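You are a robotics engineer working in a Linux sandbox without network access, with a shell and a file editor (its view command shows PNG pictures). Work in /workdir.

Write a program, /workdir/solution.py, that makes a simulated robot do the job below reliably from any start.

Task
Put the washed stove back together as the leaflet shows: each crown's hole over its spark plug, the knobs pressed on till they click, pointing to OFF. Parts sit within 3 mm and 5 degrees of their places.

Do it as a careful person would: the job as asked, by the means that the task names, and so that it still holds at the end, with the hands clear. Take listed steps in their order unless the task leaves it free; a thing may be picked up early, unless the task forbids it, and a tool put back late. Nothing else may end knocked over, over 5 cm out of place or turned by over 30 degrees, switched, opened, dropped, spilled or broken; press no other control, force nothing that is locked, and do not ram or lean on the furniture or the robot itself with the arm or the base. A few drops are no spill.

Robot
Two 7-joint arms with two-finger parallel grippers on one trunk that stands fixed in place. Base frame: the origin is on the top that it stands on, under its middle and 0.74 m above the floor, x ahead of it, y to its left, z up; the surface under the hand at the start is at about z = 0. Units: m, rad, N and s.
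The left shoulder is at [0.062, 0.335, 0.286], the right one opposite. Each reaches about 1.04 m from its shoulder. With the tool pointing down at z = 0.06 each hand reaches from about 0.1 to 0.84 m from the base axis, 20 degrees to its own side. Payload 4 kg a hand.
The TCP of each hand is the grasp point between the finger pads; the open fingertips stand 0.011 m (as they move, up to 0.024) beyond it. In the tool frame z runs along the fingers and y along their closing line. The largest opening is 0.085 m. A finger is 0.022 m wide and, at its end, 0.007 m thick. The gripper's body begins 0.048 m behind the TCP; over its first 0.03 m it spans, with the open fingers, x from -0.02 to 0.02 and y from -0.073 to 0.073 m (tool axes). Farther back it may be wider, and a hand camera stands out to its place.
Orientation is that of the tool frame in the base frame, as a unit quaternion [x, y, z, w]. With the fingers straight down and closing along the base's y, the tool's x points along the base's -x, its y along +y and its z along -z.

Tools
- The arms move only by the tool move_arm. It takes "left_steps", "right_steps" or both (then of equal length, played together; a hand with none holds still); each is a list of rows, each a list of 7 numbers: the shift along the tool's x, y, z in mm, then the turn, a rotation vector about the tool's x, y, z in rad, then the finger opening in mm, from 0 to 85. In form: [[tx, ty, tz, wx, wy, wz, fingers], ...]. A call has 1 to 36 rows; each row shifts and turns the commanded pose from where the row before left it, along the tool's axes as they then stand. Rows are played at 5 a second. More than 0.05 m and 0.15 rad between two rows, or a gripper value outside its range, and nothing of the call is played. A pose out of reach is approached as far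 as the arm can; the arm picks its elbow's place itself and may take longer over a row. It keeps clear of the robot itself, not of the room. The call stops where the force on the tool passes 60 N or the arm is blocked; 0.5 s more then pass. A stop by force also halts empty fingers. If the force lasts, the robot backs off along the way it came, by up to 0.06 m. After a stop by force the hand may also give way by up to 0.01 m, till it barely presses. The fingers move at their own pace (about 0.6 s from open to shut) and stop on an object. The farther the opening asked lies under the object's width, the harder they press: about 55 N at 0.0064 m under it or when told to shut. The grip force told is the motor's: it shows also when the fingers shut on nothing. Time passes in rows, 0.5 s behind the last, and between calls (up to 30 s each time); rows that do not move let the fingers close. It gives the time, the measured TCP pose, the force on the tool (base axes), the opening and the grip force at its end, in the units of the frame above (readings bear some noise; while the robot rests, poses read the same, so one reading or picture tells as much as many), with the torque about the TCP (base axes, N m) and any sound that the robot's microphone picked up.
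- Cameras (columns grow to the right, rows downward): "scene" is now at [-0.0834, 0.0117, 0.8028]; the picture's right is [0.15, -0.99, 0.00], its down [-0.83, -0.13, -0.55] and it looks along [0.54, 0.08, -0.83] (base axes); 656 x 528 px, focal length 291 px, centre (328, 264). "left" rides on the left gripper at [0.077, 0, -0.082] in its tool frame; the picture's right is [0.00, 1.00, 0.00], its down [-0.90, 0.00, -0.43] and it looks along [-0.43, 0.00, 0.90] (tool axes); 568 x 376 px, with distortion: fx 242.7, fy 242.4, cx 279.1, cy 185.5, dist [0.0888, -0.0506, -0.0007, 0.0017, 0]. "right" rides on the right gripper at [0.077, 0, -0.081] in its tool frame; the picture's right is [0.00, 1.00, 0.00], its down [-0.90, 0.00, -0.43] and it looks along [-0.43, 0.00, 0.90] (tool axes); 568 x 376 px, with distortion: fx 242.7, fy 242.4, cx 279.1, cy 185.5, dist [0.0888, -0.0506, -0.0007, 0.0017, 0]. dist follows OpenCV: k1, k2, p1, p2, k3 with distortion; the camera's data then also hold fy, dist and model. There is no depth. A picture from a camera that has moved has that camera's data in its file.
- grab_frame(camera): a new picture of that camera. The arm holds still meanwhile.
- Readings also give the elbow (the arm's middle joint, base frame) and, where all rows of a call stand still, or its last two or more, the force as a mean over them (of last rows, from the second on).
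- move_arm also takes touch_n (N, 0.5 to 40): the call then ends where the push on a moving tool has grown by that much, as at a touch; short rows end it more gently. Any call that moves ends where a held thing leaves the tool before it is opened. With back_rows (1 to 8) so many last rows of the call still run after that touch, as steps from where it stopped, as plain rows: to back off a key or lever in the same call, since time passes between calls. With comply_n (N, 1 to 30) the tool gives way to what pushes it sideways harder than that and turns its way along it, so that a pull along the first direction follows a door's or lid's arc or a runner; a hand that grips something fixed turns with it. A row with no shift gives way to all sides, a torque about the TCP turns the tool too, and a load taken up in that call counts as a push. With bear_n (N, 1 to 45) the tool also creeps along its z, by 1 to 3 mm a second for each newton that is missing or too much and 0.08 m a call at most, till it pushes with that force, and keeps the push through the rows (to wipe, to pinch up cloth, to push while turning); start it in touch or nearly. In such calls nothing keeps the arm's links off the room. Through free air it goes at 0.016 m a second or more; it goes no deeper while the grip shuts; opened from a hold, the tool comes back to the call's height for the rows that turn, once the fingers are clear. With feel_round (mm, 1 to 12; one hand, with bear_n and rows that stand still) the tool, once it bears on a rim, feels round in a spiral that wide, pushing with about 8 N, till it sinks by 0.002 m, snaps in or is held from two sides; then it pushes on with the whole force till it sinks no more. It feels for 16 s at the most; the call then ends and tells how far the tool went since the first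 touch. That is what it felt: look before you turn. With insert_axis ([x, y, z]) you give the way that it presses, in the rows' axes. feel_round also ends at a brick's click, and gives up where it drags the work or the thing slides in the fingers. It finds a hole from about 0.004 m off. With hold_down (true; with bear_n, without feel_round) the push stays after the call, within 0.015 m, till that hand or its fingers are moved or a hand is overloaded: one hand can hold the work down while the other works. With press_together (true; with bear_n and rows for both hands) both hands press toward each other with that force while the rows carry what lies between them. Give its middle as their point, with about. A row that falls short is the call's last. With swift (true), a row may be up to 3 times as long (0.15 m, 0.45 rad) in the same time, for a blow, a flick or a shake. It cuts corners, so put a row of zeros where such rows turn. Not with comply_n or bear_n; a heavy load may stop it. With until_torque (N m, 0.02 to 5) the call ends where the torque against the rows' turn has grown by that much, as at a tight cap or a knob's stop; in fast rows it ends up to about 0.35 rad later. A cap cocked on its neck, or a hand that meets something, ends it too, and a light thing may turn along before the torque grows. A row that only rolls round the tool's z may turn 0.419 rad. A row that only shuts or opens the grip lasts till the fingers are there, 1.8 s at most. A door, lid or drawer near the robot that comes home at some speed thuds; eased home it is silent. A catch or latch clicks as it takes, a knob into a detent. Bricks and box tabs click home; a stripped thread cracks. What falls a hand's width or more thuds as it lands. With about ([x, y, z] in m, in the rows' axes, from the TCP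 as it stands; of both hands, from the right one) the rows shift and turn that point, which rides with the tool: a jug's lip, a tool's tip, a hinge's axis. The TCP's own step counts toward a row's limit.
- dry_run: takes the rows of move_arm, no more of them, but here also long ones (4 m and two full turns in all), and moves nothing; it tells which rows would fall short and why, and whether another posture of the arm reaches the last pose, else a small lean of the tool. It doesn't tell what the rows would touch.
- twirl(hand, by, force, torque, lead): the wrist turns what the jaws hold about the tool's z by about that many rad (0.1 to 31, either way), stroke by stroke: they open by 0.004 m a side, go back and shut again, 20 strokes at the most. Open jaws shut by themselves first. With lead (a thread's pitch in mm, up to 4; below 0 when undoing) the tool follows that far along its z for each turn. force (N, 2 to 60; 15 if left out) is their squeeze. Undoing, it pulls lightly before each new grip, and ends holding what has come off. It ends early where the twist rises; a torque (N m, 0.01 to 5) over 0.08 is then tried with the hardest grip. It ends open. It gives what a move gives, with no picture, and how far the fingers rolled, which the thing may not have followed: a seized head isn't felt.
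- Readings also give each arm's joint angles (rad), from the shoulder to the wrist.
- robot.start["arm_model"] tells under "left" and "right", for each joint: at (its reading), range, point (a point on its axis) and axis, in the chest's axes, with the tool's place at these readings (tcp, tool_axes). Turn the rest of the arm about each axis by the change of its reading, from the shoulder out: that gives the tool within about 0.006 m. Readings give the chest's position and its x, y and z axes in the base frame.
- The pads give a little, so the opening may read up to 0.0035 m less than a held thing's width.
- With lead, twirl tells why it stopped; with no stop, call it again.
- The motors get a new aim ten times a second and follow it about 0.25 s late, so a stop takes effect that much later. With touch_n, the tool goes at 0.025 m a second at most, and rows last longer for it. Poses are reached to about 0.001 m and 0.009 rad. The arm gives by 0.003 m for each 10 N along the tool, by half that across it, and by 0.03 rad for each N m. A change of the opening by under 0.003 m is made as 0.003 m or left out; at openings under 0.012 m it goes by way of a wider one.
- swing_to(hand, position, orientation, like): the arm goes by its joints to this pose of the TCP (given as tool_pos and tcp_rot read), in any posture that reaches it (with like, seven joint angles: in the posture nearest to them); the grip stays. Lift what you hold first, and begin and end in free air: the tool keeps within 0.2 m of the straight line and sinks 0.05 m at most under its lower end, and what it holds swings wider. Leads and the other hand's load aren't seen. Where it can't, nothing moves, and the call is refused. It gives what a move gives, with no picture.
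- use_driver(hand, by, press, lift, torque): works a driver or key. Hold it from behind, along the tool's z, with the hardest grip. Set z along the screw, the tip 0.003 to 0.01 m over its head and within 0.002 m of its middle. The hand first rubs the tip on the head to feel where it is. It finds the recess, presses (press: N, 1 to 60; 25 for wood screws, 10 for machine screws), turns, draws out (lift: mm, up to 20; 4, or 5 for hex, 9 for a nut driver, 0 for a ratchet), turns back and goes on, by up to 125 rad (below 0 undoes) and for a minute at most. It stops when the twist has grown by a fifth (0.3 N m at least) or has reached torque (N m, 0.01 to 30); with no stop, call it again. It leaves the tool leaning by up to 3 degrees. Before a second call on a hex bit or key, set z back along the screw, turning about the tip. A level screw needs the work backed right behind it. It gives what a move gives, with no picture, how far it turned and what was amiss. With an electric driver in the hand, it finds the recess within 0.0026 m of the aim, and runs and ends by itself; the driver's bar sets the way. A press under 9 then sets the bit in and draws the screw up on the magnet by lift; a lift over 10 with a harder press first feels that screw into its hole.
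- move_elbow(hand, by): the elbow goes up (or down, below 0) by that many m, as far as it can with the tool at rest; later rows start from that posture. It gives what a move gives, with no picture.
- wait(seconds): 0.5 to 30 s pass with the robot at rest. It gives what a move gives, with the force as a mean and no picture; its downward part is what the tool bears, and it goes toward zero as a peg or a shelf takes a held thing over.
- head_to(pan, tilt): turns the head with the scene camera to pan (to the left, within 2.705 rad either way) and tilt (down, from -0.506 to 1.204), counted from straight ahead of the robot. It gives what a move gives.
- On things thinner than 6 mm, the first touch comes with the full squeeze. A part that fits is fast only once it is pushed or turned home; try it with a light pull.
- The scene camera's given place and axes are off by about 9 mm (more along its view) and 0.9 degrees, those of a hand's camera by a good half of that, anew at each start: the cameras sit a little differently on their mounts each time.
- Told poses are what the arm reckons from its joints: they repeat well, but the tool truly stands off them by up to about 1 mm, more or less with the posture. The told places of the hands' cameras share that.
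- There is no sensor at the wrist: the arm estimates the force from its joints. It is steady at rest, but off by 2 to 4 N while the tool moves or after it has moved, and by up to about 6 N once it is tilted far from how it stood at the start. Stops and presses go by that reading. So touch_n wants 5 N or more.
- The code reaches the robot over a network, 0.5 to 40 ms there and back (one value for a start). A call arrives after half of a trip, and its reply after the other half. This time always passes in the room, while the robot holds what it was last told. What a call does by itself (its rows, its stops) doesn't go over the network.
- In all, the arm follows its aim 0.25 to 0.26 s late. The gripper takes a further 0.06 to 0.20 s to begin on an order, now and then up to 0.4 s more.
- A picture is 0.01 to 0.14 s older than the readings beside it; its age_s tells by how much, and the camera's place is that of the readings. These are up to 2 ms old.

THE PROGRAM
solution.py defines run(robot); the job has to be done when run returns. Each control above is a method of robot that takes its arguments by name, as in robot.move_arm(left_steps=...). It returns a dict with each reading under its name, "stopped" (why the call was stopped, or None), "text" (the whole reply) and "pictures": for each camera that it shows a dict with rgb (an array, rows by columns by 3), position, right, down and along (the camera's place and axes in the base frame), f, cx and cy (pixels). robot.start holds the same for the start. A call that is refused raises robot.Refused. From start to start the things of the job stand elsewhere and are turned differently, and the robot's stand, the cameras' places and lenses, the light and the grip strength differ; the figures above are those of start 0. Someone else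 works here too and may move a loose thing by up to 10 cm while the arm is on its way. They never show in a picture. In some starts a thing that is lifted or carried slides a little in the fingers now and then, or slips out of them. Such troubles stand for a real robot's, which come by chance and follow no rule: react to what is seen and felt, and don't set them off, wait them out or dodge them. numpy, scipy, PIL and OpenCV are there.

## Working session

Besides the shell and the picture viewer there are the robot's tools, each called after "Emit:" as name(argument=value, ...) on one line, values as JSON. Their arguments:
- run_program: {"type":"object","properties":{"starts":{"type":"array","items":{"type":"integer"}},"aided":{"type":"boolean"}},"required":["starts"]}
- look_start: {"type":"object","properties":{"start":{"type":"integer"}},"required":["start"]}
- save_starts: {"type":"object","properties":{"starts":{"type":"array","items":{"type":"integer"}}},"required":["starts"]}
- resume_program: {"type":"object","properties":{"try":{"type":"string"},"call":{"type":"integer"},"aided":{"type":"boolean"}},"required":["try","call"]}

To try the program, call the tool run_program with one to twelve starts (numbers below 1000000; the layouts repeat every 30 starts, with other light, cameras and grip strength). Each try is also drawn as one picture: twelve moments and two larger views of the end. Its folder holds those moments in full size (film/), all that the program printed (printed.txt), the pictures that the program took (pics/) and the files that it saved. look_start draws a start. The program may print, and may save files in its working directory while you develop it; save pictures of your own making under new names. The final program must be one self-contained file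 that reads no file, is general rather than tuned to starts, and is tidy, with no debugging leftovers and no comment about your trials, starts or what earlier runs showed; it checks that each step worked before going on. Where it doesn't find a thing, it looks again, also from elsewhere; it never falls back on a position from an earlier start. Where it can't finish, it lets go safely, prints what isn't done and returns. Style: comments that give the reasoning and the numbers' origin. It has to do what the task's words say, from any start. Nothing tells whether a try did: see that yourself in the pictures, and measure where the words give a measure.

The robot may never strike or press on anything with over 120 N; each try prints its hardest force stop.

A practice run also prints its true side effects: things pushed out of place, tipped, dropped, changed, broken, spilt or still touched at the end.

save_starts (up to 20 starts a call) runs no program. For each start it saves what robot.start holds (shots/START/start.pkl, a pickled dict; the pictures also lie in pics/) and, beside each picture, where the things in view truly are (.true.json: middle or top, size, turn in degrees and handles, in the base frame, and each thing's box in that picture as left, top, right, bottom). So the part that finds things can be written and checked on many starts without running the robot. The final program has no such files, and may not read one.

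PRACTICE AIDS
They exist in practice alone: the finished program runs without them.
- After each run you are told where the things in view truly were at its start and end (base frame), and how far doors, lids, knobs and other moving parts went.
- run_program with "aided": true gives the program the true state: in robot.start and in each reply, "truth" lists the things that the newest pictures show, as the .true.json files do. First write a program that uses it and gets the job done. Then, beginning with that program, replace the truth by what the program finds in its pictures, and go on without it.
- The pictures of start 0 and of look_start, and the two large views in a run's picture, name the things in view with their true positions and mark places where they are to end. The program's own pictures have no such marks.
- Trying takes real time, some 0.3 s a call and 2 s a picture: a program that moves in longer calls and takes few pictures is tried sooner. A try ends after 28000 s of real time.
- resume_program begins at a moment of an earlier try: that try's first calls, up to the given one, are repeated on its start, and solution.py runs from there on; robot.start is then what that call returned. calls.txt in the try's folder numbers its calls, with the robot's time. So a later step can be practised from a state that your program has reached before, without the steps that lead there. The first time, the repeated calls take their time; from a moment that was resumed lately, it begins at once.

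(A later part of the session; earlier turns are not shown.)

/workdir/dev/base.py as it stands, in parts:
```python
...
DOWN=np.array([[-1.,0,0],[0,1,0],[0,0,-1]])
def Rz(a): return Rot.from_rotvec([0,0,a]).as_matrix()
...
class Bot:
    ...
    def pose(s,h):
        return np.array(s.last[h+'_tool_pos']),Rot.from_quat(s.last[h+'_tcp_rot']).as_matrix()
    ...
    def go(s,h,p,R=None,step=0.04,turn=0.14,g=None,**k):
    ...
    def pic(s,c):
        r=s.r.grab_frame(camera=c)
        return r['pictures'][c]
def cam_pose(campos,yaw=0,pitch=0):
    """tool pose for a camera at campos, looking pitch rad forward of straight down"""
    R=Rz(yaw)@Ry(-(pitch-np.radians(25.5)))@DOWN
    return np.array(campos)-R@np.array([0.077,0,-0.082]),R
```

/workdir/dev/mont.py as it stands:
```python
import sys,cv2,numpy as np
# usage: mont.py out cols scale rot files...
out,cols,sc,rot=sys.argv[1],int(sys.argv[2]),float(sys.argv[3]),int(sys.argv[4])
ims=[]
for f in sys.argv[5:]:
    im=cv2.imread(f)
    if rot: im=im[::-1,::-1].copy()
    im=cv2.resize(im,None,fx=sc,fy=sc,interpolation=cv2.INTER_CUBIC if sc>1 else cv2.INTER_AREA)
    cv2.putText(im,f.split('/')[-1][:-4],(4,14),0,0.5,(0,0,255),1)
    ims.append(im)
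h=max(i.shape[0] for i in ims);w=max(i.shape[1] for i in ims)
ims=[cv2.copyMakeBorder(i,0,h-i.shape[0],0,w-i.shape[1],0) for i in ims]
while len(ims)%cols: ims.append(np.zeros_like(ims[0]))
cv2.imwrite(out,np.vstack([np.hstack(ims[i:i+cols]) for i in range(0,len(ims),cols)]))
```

View /workdir/m.png

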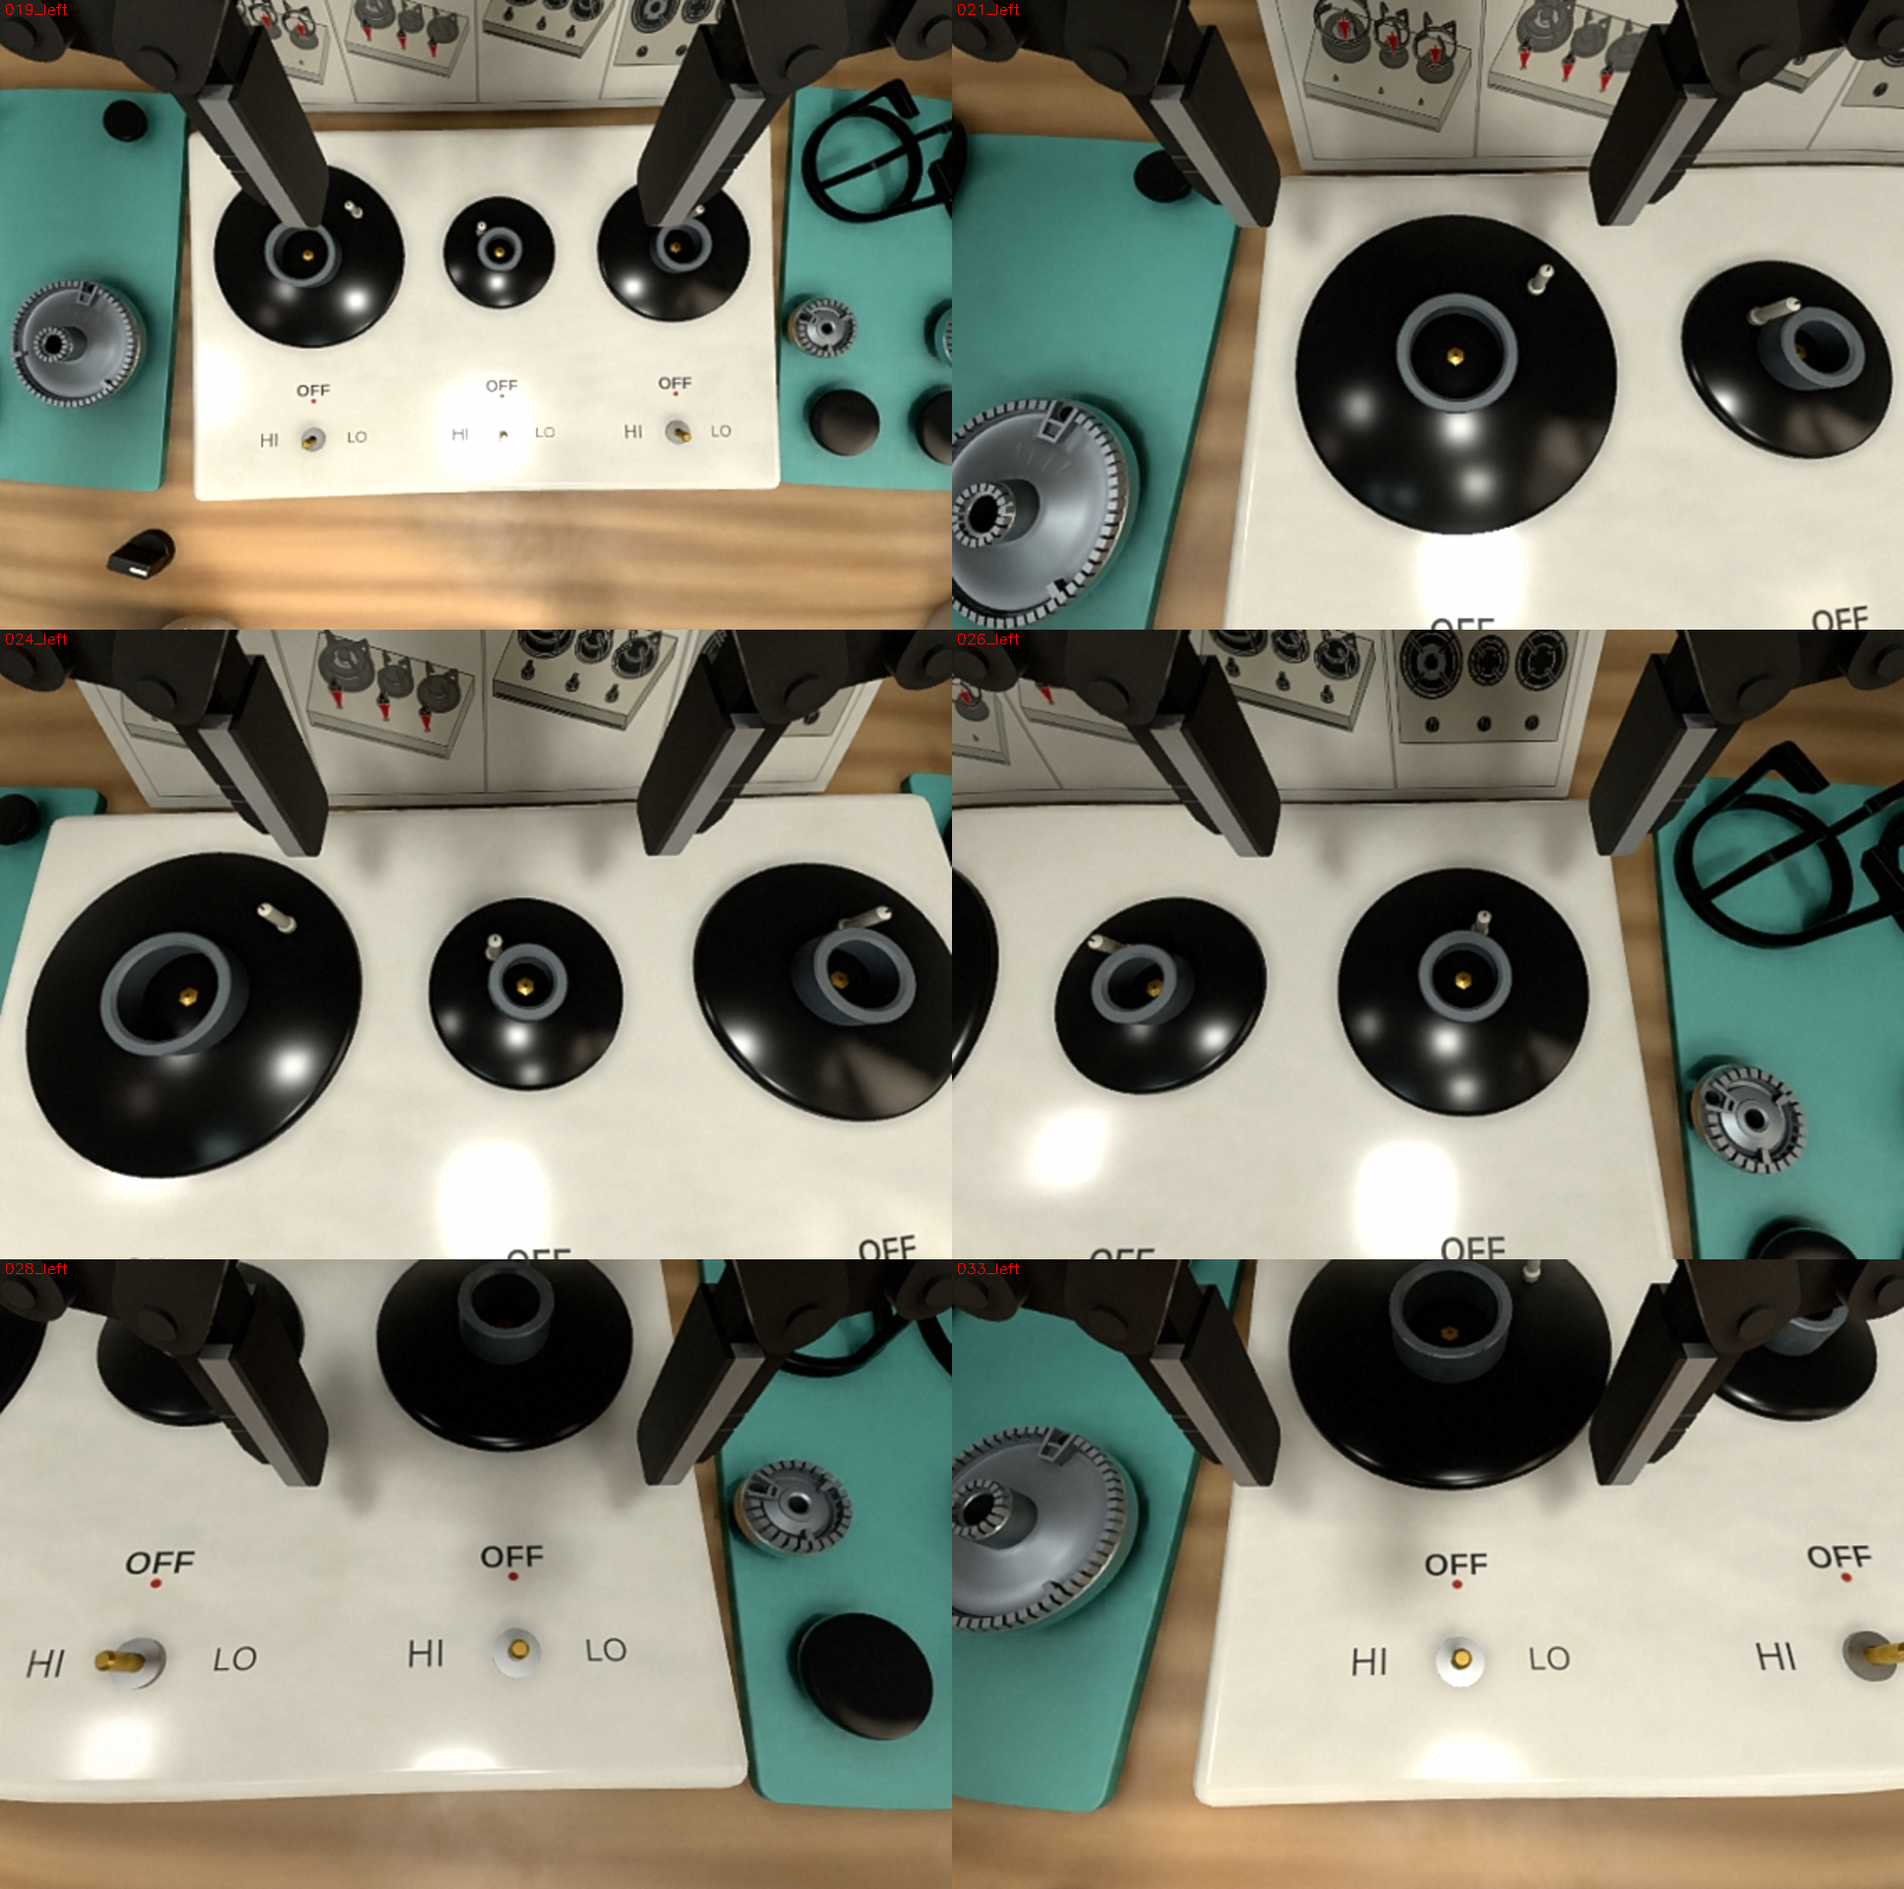

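View /workdir/m2.png

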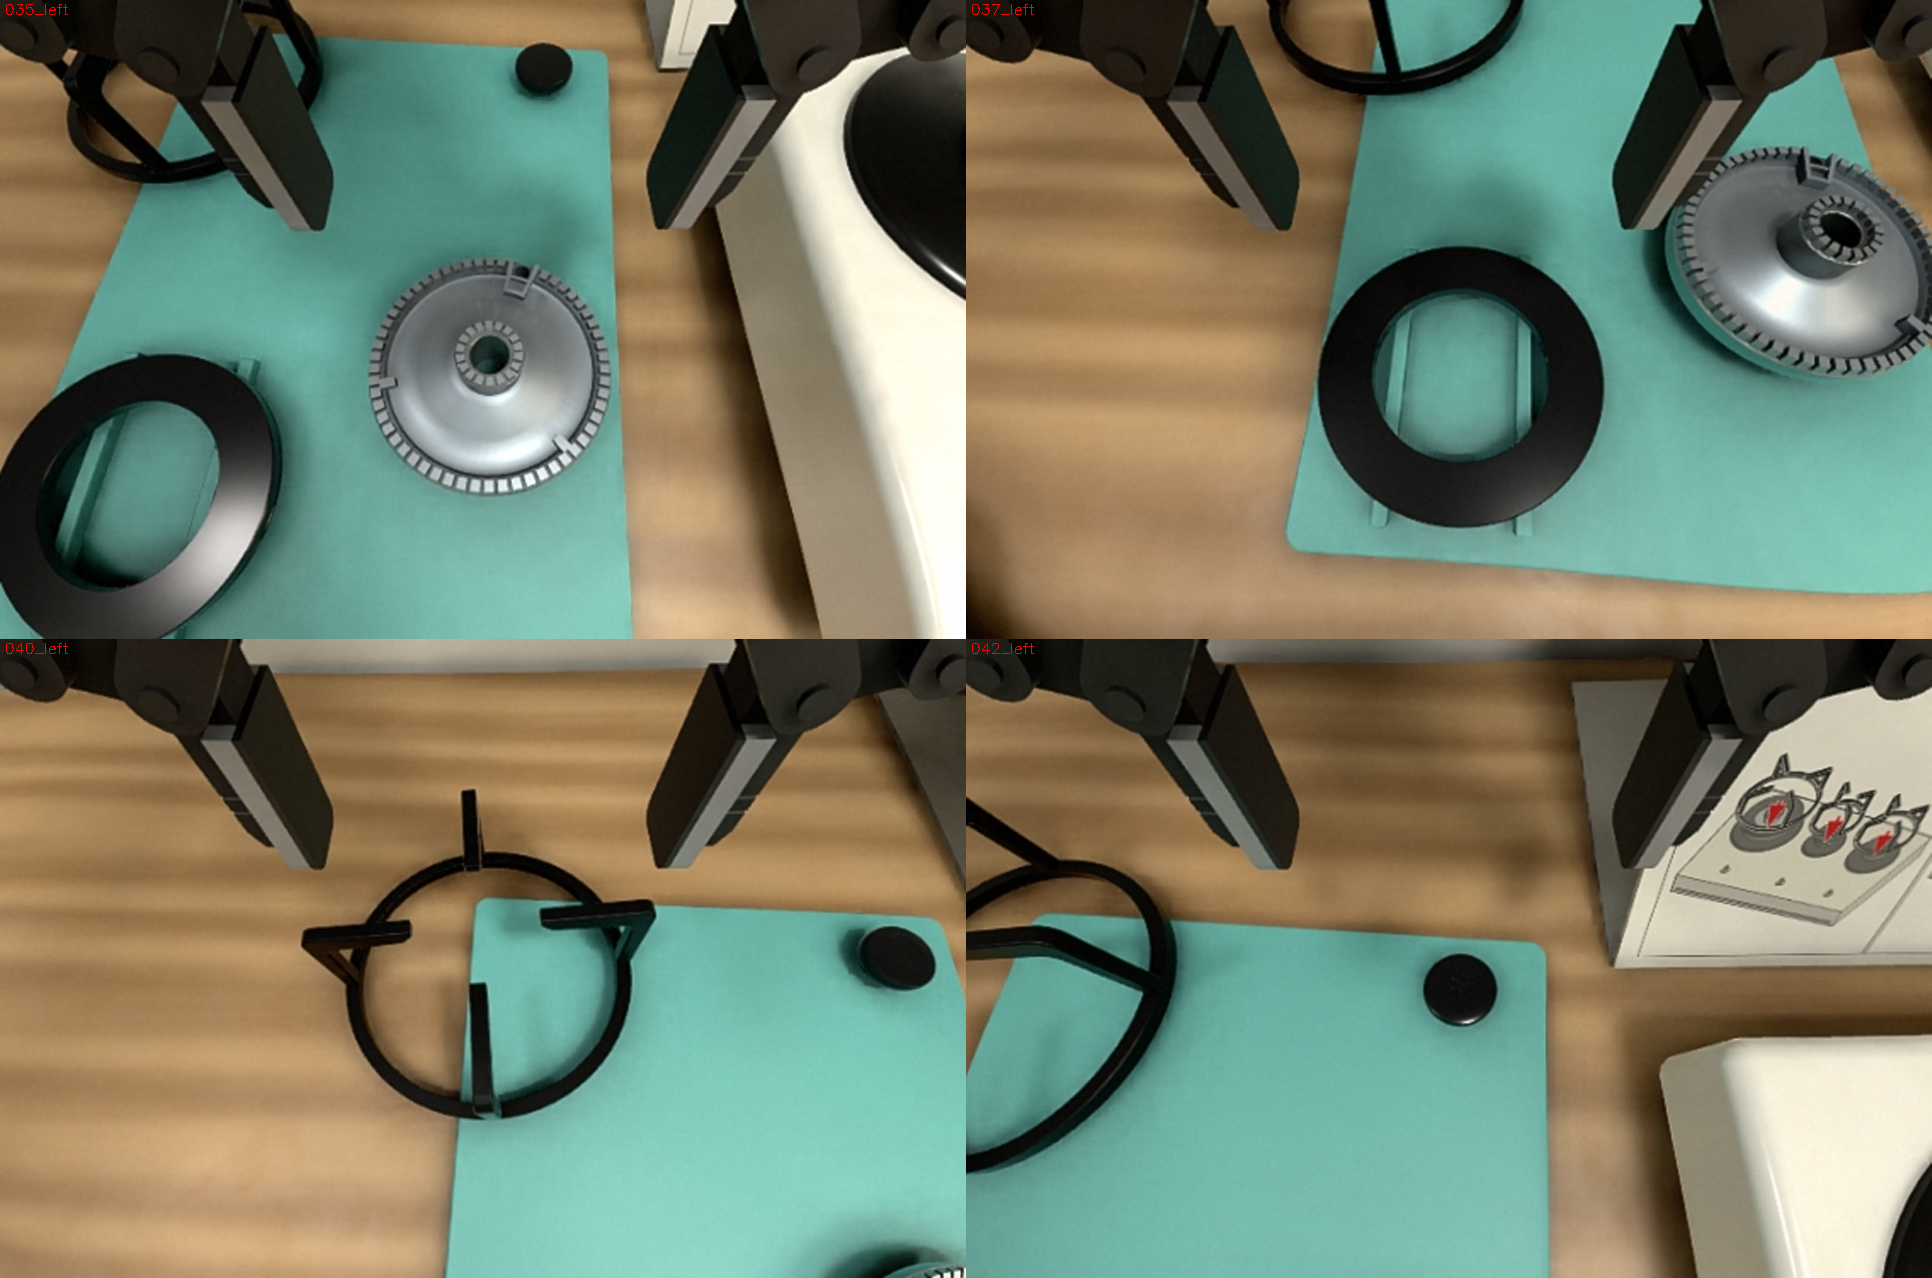

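View /workdir/m3.png

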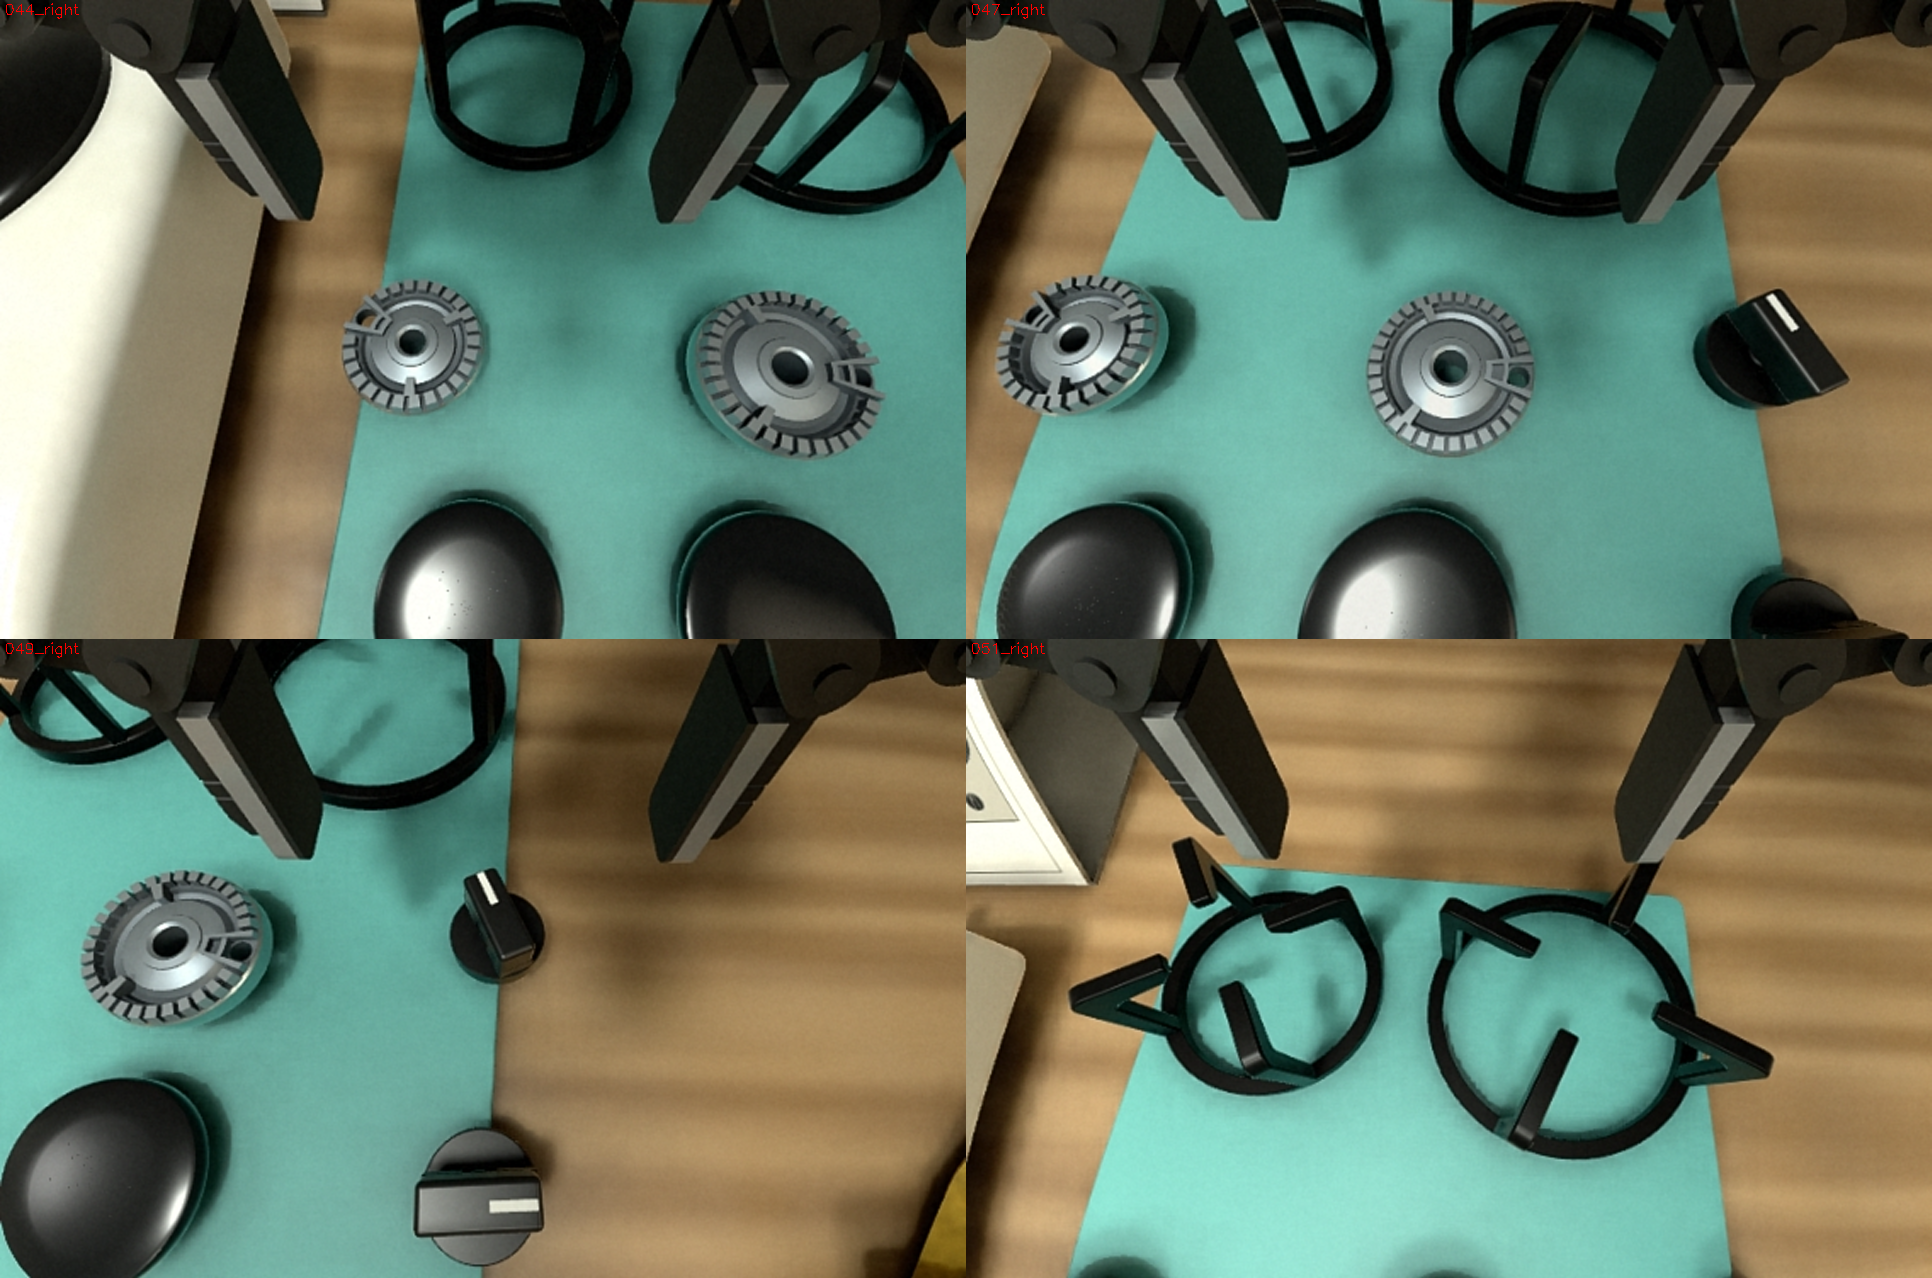

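```bash
cd /workdir; cat >> dev/base.py <<'E'
def look_at(t,d,yaw,pitch,off=10):
    """camera d from t, sight line pitch from vertical, heading yaw; t lies off degrees above picture centre (away from fingers)"""
    v=Rz(np.radians(yaw))@np.array([np.sin(np.radians(pitch)),0,-np.cos(np.radians(pitch))])
    return cam_pose(np.array(t)-d*v,np.radians(yaw),np.radians(pitch+off))
E
cat > dev/e2.py <<'E'
def run(robot):
    b=Bot(robot)
    # command semantics
    p0,_=b.pose('left')
    for rows in ([[0,0,0,0,0,0,85]],[[30,20,20,0,0,0,85]],[[0,0,0,0,0,0,85]],[[0,0,0,0,0,0,85]]*5,[[.5,0,0,0,0,0,85]],[[.5,0,0,0,0,0,85]],[[.5,0,0,0,0,0,85]],[[.5,0,0,0,0,0,85]],[[-.5,0,0,0,0,0,85]],[[-.5,0,0,0,0,0,85]],[[-.5,0,0,0,0,0,85]],[[-.5,0,0,0,0,0,85]],[[-30,-20,-20,0,0,0,85]],[[0,0,0,0,0,0,85]]*5,[[10,0,0,0,0,0,85]]*3+[[0,0,0,0,0,0,85]]*3,[[-10,0,0,0,0,0,85]]*3+[[0,0,0,0,0,0,85]]*3):
        b.last=robot.move_arm(left_steps=rows); print(len(rows),rows[0][:3],((b.pose('left')[0]-p0)*1000).round(1),b.last['left_tcp_rot'],b.last['t'])
    # leaflet close
    p,R=cam_pose([0.47,-0.055,0.16],0,np.radians(62))
    b.go('left',[0.45,0,0.25],R); b.go('left',p+[0,0,0.04],R); b.go('left',p,R); b.pic('left')
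    b.go('left',p+[-0.1,0,0.1],R)
    S=[0.36,0.093,0.06]
    for d,yaw,pitch in [(0.30,0,0),(0.30,40,0),(0.30,80,0),(0.30,-40,0),(0.30,-80,0),(0.3,-120,0),(0.28,-80,25),(0.28,-40,25),(0.28,0,25),(0.28,40,25),(0.28,0,45),(0.28,0,-15),(0.2,0,0)]:
        p,R=look_at(S,d,yaw,pitch); b.go('left',p,R); b.pic('left')
    for t in ([0.41,0.215,0.07],[0.41,0.09,0.07],[0.41,-0.025,0.07]):
        for d,yaw,pitch,off in [(0.15,0,0,15),(0.16,-40,40,20),(0.16,0,50,20)]:
            p,R=look_at(t,d,yaw,pitch,off); b.go('left',p,R); b.pic('left')
    for t in ([0.285,0.215,0.07],[0.285,0.09,0.07]):
        for d,yaw,pitch,off in [(0.11,0,0,25),(0.11,-70,40,25)]:
            p,R=look_at(t,d,yaw,pitch,off); b.go('left',p,R); b.pic('left')
    b.go('left',[0.35,0.4,0.3],DOWN)
    for d,yaw,pitch in [(0.30,0,0),(0.30,40,0),(0.30,80,0),(0.30,120,0),(0.30,-40,0),(0.28,80,25),(0.28,40,25),(0.28,0,25),(0.2,0,0)]:
        p,R=look_at(S,d,yaw,pitch); b.go('right',p,R); b.pic('right')
    b.go('right',[0.35,-0.3,0.25],DOWN)
    for h,t,yaws in [('right',[0.342,-0.175,0.02],[60]),('right',[0.333,-0.296,0.02],[-20]),('right',[0.267,-0.195,0.02],[30]),('right',[0.261,-0.285,0.02],[-60]),('right',[0.343,-0.404,0.02],[-60,20]),('right',[0.476,-0.219,0.04],[25,70]),('right',[0.464,-0.348,0.04],[-30,60]),
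        ('left',[0.333,0.411,0.03],[-20,-70]),('left',[0.288,0.547,0.02],[30,-70]),('left',[0.512,0.38,0.02],[-20]),('left',[0.512,0.583,0.04],[0,45])]:
        big=t[2]>0.035
        p,R=look_at(t,0.17 if big else 0.13,0,0,20); b.go(h,p+[0,0,0.03],R); b.go(h,p,R); b.pic(h)
        for yaw in yaws:
            p,R=look_at(t,0.18 if big else 0.14,yaw,45,25); b.go(h,p+[0,0,0.05],R);b.go(h,p,R); b.pic(h); b.go(h,p+[0,0,0.05],R)
E
cat dev/base.py dev/e2.py > solution.py
```

```text
(no output)
```

Emit:
run_program(starts=[0])

```text
start 0: the program ran to its end; ended at 203 s after 194 calls; force stops 0; side effects: none; picture: runs/005_start0/film.png
truly, at the start (base frame, m): table stove middle [0.365, 0.093, 0.045], turned -89.0 degrees; stove ring middle [0.288, 0.547, 0.019], turned -94.0 degrees; large stove crown middle [0.333, 0.411, 0.027], turned -19.0 degrees; centre stove cap middle [0.512, 0.38, 0.018], turned -94.0 degrees; large trivet middle [0.512, 0.583, 0.035], turned -42.0 degrees; small stove crown middle [0.342, -0.175, 0.019], turned 62.0 degrees; small stove cap middle [0.267, -0.195, 0.018], turned -94.0 degrees; small trivet middle [0.476, -0.219, 0.037], turned -109.0 degrees; medium stove crown middle [0.333, -0.296, 0.02], turned -97.0 degrees; medium stove cap middle [0.261, -0.285, 0.018], turned -94.0 degrees; medium trivet middle [0.464, -0.348, 0.037], turned -74.0 degrees; stove knob middle [0.159, 0.37, 0.014], turned 164.0 degrees; stove knob middle [0.343, -0.404, 0.022], turned -67.0 degrees; stove knob middle [0.257, -0.398, 0.022], turned -178.0 degrees; stove leaflet middle [0.625, 0.098, 0.133], turned -89.0 degrees; teal trivet board middle [0.371, -0.282, 0.009], turned -94.0 degrees
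truly, at the end (base frame, m): table stove middle [0.365, 0.093, 0.045], turned -89.0 degrees; stove ring middle [0.288, 0.547, 0.019], turned -94.0 degrees; large stove crown middle [0.333, 0.411, 0.027], turned -19.0 degrees; centre stove cap middle [0.512, 0.38, 0.018], turned -94.0 degrees; large trivet middle [0.512, 0.583, 0.035], turned -42.0 degrees; small stove crown middle [0.342, -0.175, 0.019], turned 62.0 degrees; small stove cap middle [0.267, -0.195, 0.018], turned -94.0 degrees; small trivet middle [0.476, -0.219, 0.037], turned -109.0 degrees; medium stove crown middle [0.333, -0.296, 0.02], turned -97.0 degrees; medium stove cap middle [0.261, -0.285, 0.018], turned -94.0 degrees; medium trivet middle [0.464, -0.348, 0.037], turned -74.0 degrees; stove knob middle [0.159, 0.37, 0.014], turned 164.0 degrees; stove knob middle [0.343, -0.404, 0.022], turned -67.0 degrees; stove knob middle [0.257, -0.398, 0.022], turned -178.0 degrees; teal trivet board middle [0.371, -0.282, 0.009], turned -94.0 degrees; teal burner board middle [0.383, 0.474, 0.009], turned -94.0 degrees
 1.55  2.39 10.05] F [-0.3, 0.5, 0.4] w 0.0853 t 165.5 []
left at [0.3409 0.3973 0.1688] err [ 3.3 -1.1 -5.7] [1.67 2.3  9.99] F [-0.6, 0.6, 0.4] w 0.0853 t 166.3 []
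left at [0.3571 0.5471 0.0913] err [0.3 0.1 0.3] [-0.01  0.   -0.11] F [0.7, -0.3, 0.0] w 0.0853 t 168.8 []
left at [0.3566 0.5463 0.0612] err [-0.2 -0.7  0.2] [-0.01  0.   -0.23] F [-0.7, -0.5, 0.0] w 0.0853 t 169.6 []
left at [0.319  0.5521 0.1297] err [ 19.4  -1.6 -34.8] [-4.3  16.41 -9.24] F [-1.3, 0.5, 0.1] w 0.0853 t 171.4 []
left at [0.3192 0.552  0.1295] err [19.6 -1.7 15. ] [-4.44 16.52 -9.3 ] F [-1.5, 0.2, -0.1] w 0.0853 t 172.1 []
left at [0.3192 0.552  0.1295] err [ 19.6  -1.7 -35. ] [-4.44 16.52 -9.3 ] F [-1.4, 0.2, -0.1] w 0.0853 t 172.9 []
left at [0.2924 0.5347 0.165 ] err [-0.2  0.3  0.5] [ 0.05 -0.15  0.04] F [0.1, -0.1, -0.2] w 0.0853 t 178.9 []
left at [0.2925 0.5334 0.1138] err [-0.1 -1.  -0.7] [-0.06 -0.13 -0.05] F [-1.8, 0.5, 0.0] w 0.0853 t 180.0 []
left at [0.2921 0.5345 0.1654] err [-0.5  0.1  0.9] [ 0.23 -0.09  0.11] F [-0.2, 0.9, -0.1] w 0.0853 t 181.0 []
left at [0.5809 0.3797 0.0912] err [ 0.1 -0.3  0.2] [-0.24 -0.11 -0.22] F [0.3, 0.6, -1.0] w 0.0853 t 184.6 []
left at [0.5801 0.3794 0.0604] err [-0.7 -0.6 -0.6] [-0.01  0.34 -0.23] F [0.4, 0.9, -0.8] w 0.0853 t 186.1 []
left at [0.5238 0.3752 0.164 ] err [-0.8 -0.2 -0.5] [0.22 0.08 0.05] F [-1.3, 0.5, -0.1] w 0.0853 t 188.9 []
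left at [0.5254 0.3756 0.1145] err [0.8 0.2 0. ] [-0.39 -0.07 -0.06] F [-2.3, 0.9, 1.3] w 0.0853 t 189.9 []
left at [0.5243 0.3738 0.1649] err [-0.3 -1.6  0.4] [ 0.09 -0.05 -0.01] F [-1.8, 1.6, 1.0] w 0.0853 t 191.0 []
left at [0.5798 0.5839 0.1514] err [-1.   0.9  0.4] [0.14 0.46 0.45] F [0.4, -0.5, 0.1] w 0.0853 t 193.7 []
left at [0.581  0.5829 0.1212] err [ 0.2 -0.1  0.2] [-0.35 -0.46 -0.1 ] F [0.2, -0.7, -0.3] w 0.0853 t 194.4 []
left at [0.4967 0.5825 0.2129] err [-0.4 -0.5  0.1] [ 0.04 -0.17 -0.11] F [-1.8, 1.2, 0.9] w 0.0853 t 196.6 []
left at [0.4969 0.5835 0.1619] err [-0.2  0.5 -0.9] [ 0.04 -0.17 -0.11] F [-2.1, -0.8, 1.1] w 0.0853 t 197.5 []
left at [0.498  0.5829 0.2129] err [ 0.9 -0.1  0.1] [ 0.04  0.45 -0.11] F [-0.6, 0.4, 0.8] w 0.0853 t 198.6 []
left at [0.501  0.5722 0.2128] err [-0.5 -0.3  0. ] [-0.25 -0.13  0.1 ] F [-1.4, -0.4, -0.8] w 0.0853 t 200.5 []
left at [0.5017 0.5732 0.1625] err [ 0.2  0.7 -0.3] [0.47 0.01 0.17] F [-2.2, -0.2, 0.6] w 0.0853 t 201.6 []
left at [0.5018 0.5724 0.2132] err [ 0.3 -0.1  0.4] [-0.14 -0.13  0.18] F [-1.8, 0.0, -0.3] w 0.0853 t 202.7 []
```

```bash
cd /workdir/runs/005_start0; head -16 printed.txt; awk '{l=$0; gsub(/[\[\]]/," "); if ($7^2+$8^2+$9^2>9 && $2=="at") print l}' printed.txt; ls pics/*.png | sed 's/pics.//;s/.png//' | tr '\n' ' '
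```

```text
1 [0, 0, 0] [ 0.  -0.2  0. ] [-0.001, 1.0, -0.001, 0.0] 1.3
1 [30, 20, 20] [-30.8  19.9 -20.3] [-0.002, 1.0, -0.001, 0.001] 2.0
1 [0, 0, 0] [-30.4  19.5 -20. ] [-0.002, 1.0, -0.001, 0.0] 2.7
5 [0, 0, 0] [-30.4  19.5 -20.1] [-0.002, 1.0, -0.001, 0.0] 4.3
1 [0.5, 0, 0] [-30.3  19.5 -20.1] [-0.002, 1.0, -0.001, 0.0] 5.0
1 [0.5, 0, 0] [-31.1  19.6 -20.3] [-0.002, 1.0, -0.001, -0.001] 5.7
1 [0.5, 0, 0] [-31.3  19.4 -20.2] [-0.002, 1.0, -0.001, 0.0] 6.5
1 [0.5, 0, 0] [-32.4  19.3 -20.3] [-0.002, 1.0, -0.001, 0.0] 7.2
1 [-0.5, 0, 0] [-31.2  19.4 -20.1] [-0.002, 1.0, -0.001, 0.0] 8.0
1 [-0.5, 0, 0] [-31.4  19.4 -20.2] [-0.002, 1.0, -0.001, 0.0] 8.7
1 [-0.5, 0, 0] [-30.3  19.6 -20.1] [-0.002, 1.0, -0.001, 0.0] 9.4
1 [-0.5, 0, 0] [-30.5  19.5 -20.2] [-0.002, 1.0, -0.001, 0.0] 10.2
1 [-30, -20, -20] [ 0.5  0.  -0.6] [-0.002, 1.0, -0.001, -0.001] 10.9
5 [0, 0, 0] [ 0.1  0.3 -0.5] [-0.002, 1.0, -0.001, 0.0] 12.4
6 [10, 0, 0] [-29.7   0.1   0.3] [-0.002, 1.0, -0.001, 0.0] 14.2
6 [-10, 0, 0] [0.  0.2 0. ] [-0.002, 1.0, -0.001, 0.0] 15.9
left at [0.3472 0.0455 0.2599] err [13.3 -2.2 -0.5] [-0.22 -0.04 16.87] F [2.0, 1.2, -0.3] w 0.0853 t 32.8 []
left at [0.4133 0.211  0.1694] err [13.5 -4.   1.1] [  2.49   7.42 -29.67] F [-0.7, -0.5, -0.7] w 0.0853 t 49.5 []
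left at [0.3268 0.1937 0.1213] err [ 27.8  17.1 -18.7] [11.14 15.5  29.76] F [0.3, 2.4, -0.3] w 0.0853 t 65.9 []
left at [0.3098 0.057  0.1349] err [10.8  5.4 -5.1] [3.52 5.06 9.53] F [-0.4, 0.3, 0.7] w 0.0853 t 70.4 []
right at [0.3732 0.1406 0.2604] err [ 4.1 -3.9 -0. ] [ 0.03 -0.19 -7.05] F [1.3, -0.9, 1.0] w 0.0853 t 78.6 []
right at [0.3711 0.1401 0.2591] err [37.2  1.8 -1.3] [  0.49   0.13 -45.09] F [0.8, -0.8, 0.8] w 0.0853 t 79.4 []
right at [ 0.3644 -0.166   0.14  ] err [ 15.7  -2.6 -24.5] [ -6.25  10.79 -12.95] F [1.0, 1.2, 0.0] w 0.0853 t 101.4 []
right at [ 0.3655 -0.1661  0.1399] err [16.8 -2.7 25.4] [ -6.21  10.29 -12.39] F [0.7, 1.0, 0.0] w 0.0853 t 102.1 []
right at [ 0.3652 -0.1653  0.1431] err [ 16.5  -1.9 -21.4] [ -5.76   9.82 -10.84] F [0.8, 1.8, -1.6] w 0.0853 t 103.0 []
right at [ 0.3703 -0.2984  0.1201] err [ 24.7   2.2 -44.4] [ 3.45 21.29  8.29] F [1.0, 0.2, -0.9] w 0.0853 t 107.7 []
right at [ 0.3704 -0.2984  0.1202] err [24.8  2.2  5.7] [ 3.45 21.29  8.29] F [1.0, 0.2, -0.9] w 0.0853 t 108.5 []
right at [ 0.3703 -0.2984  0.1201] err [ 24.7   2.2 -44.4] [ 3.45 21.29  8.29] F [1.1, 0.3, -0.9] w 0.0853 t 109.2 []
right at [ 0.3122 -0.1915  0.1074] err [ 33.6  -3.2 -57.1] [ -7.52  28.   -15.82] F [-0.7, -0.3, -0.2] w 0.0853 t 113.3 []
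right at [ 0.3132 -0.1911  0.1085] err [34.6 -2.8 -6. ] [ -7.41  27.56 -15.85] F [-0.5, -0.2, -0.4] w 0.0853 t 114.1 []
right at [ 0.3133 -0.1903  0.1095] err [ 34.7  -2.  -55. ] [ -7.57  27.49 -15.41] F [0.0, -0.5, -0.5] w 0.0853 t 114.8 []
right at [ 0.3576 -0.4129  0.1547] err [ 7.9  2.7 -9.8] [2.4  4.48 5.32] F [-0.1, -2.3, 0.0] w 0.0853 t 128.2 []
right at [ 0.3579 -0.4129  0.1517] err [ 8.2  2.7 37.2] [1.99 4.39 4.48] F [0.2, -1.5, 0.9] w 0.0853 t 128.9 []
right at [ 0.3515 -0.4142  0.1651] err [ -4.1 -14.8   0.6] [-1.000e-02  6.000e-01 -8.018e+01] F [0.9, -1.5, -1.5] w 0.0853 t 130.6 []
right at [ 0.3524 -0.4144  0.165 ] err [ -3.2 -15.   50.5] [-4.000e-02  6.200e-01 -7.969e+01] F [0.3, -1.7, -1.2] w 0.0853 t 131.3 []
right at [ 0.3528 -0.4136  0.1658] err [ -2.8 -14.2   1.3] [-4.000e-02  6.200e-01 -7.969e+01] F [0.1, -2.2, -0.9] w 0.0853 t 132.1 []
right at [ 0.4627 -0.2248  0.1751] err [ 0.2  0.5 12.3] [0.06 0.21 0.37] F [0.4, 0.0, 1.0] w 0.0853 t 138.4 []
right at [ 0.4697 -0.2338  0.1844] err [-1.2 -0.8 21.6] [ 0.03  0.14 -0.36] F [1.7, 0.6, 2.1] w 0.0853 t 142.9 []
left at [0.3617 0.4086 0.1459] err [ 16.1   2.2 -28.6] [ 2.57 14.27  5.48] F [-0.4, 1.9, 0.3] w 0.0853 t 161.0 []
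left at [0.3619 0.4085 0.1457] err [16.3  2.1 21.2] [ 2.58 14.38  5.47] F [-0.4, 1.9, 0.2] w 0.0853 t 161.7 []
left at [0.3619 0.4085 0.1457] err [ 16.3   2.1 -28.8] [ 2.58 14.38  5.47] F [-0.4, 1.8, 0.3] w 0.0853 t 162.5 []
left at [0.3414 0.3994 0.169 ] err [ 3.8  1.  -5.5] [ 1.58  2.29 10.47] F [-0.2, 0.1, 0.2] w 0.0853 t 164.8 []
left at [0.3418 0.3985 0.1681] err [ 4.2  0.1 43.6] [ 1.55  2.39 10.05] F [-0.3, 0.5, 0.4] w 0.0853 t 165.5 []
left at [0.3409 0.3973 0.1688] err [ 3.3 -1.1 -5.7] [1.67 2.3  9.99] F [-0.6, 0.6, 0.4] w 0.0853 t 166.3 []
left at [0.319  0.5521 0.1297] err [ 19.4  -1.6 -34.8] [-4.3  16.41 -9.24] F [-1.3, 0.5, 0.1] w 0.0853 t 171.4 []
left at [0.3192 0.552  0.1295] err [19.6 -1.7 15. ] [-4.44 16.52 -9.3 ] F [-1.5, 0.2, -0.1] w 0.0853 t 172.1 []
left at [0.3192 0.552  0.1295] err [ 19.6  -1.7 -35. ] [-4.44 16.52 -9.3 ] F [-1.4, 0.2, -0.1] w 0.0853 t 172.9 []
000_left 000_right 000_scene 023_left 027_left 029_left 032_left 034_left 037_left 039_left 041_left 043_left 046_left 048_left 050_left 053_left 055_left 057_left 059_left 062_left 064_left 066_left 069_left 071_left 073_left 076_left 078_left 080_left 083_left 085_left 089_right 091_right 094_right 096_right 098_right 101_right 103_right 105_right 107_right 112_right 116_right 120_right 124_right 128_right 132_right 136_right 140_right 144_right 148_right 152_right 157_right 160_right 165_right 169_right 172_right 177_right 182_left 185_left 189_left 194_left 197_left 202_left 206_left 210_left 214_left 217_left 222_left 
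```

```bash
cd /workdir; P=runs/005_start0/pics; python3 - <<'E'
import cv2
im=cv2.imread('runs/005_start0/pics/023_left.png')[::-1,::-1]
cv2.imwrite('m.png',cv2.resize(im[100:376,80:488],None,fx=3,fy=3,interpolation=cv2.INTER_CUBIC))
E
python3 dev/mont.py m2.png 3 1.15 1 $P/0{57,59,62,64,66,69,71,73,76,78,80,85}_left.png
```

```text
(no output)
```

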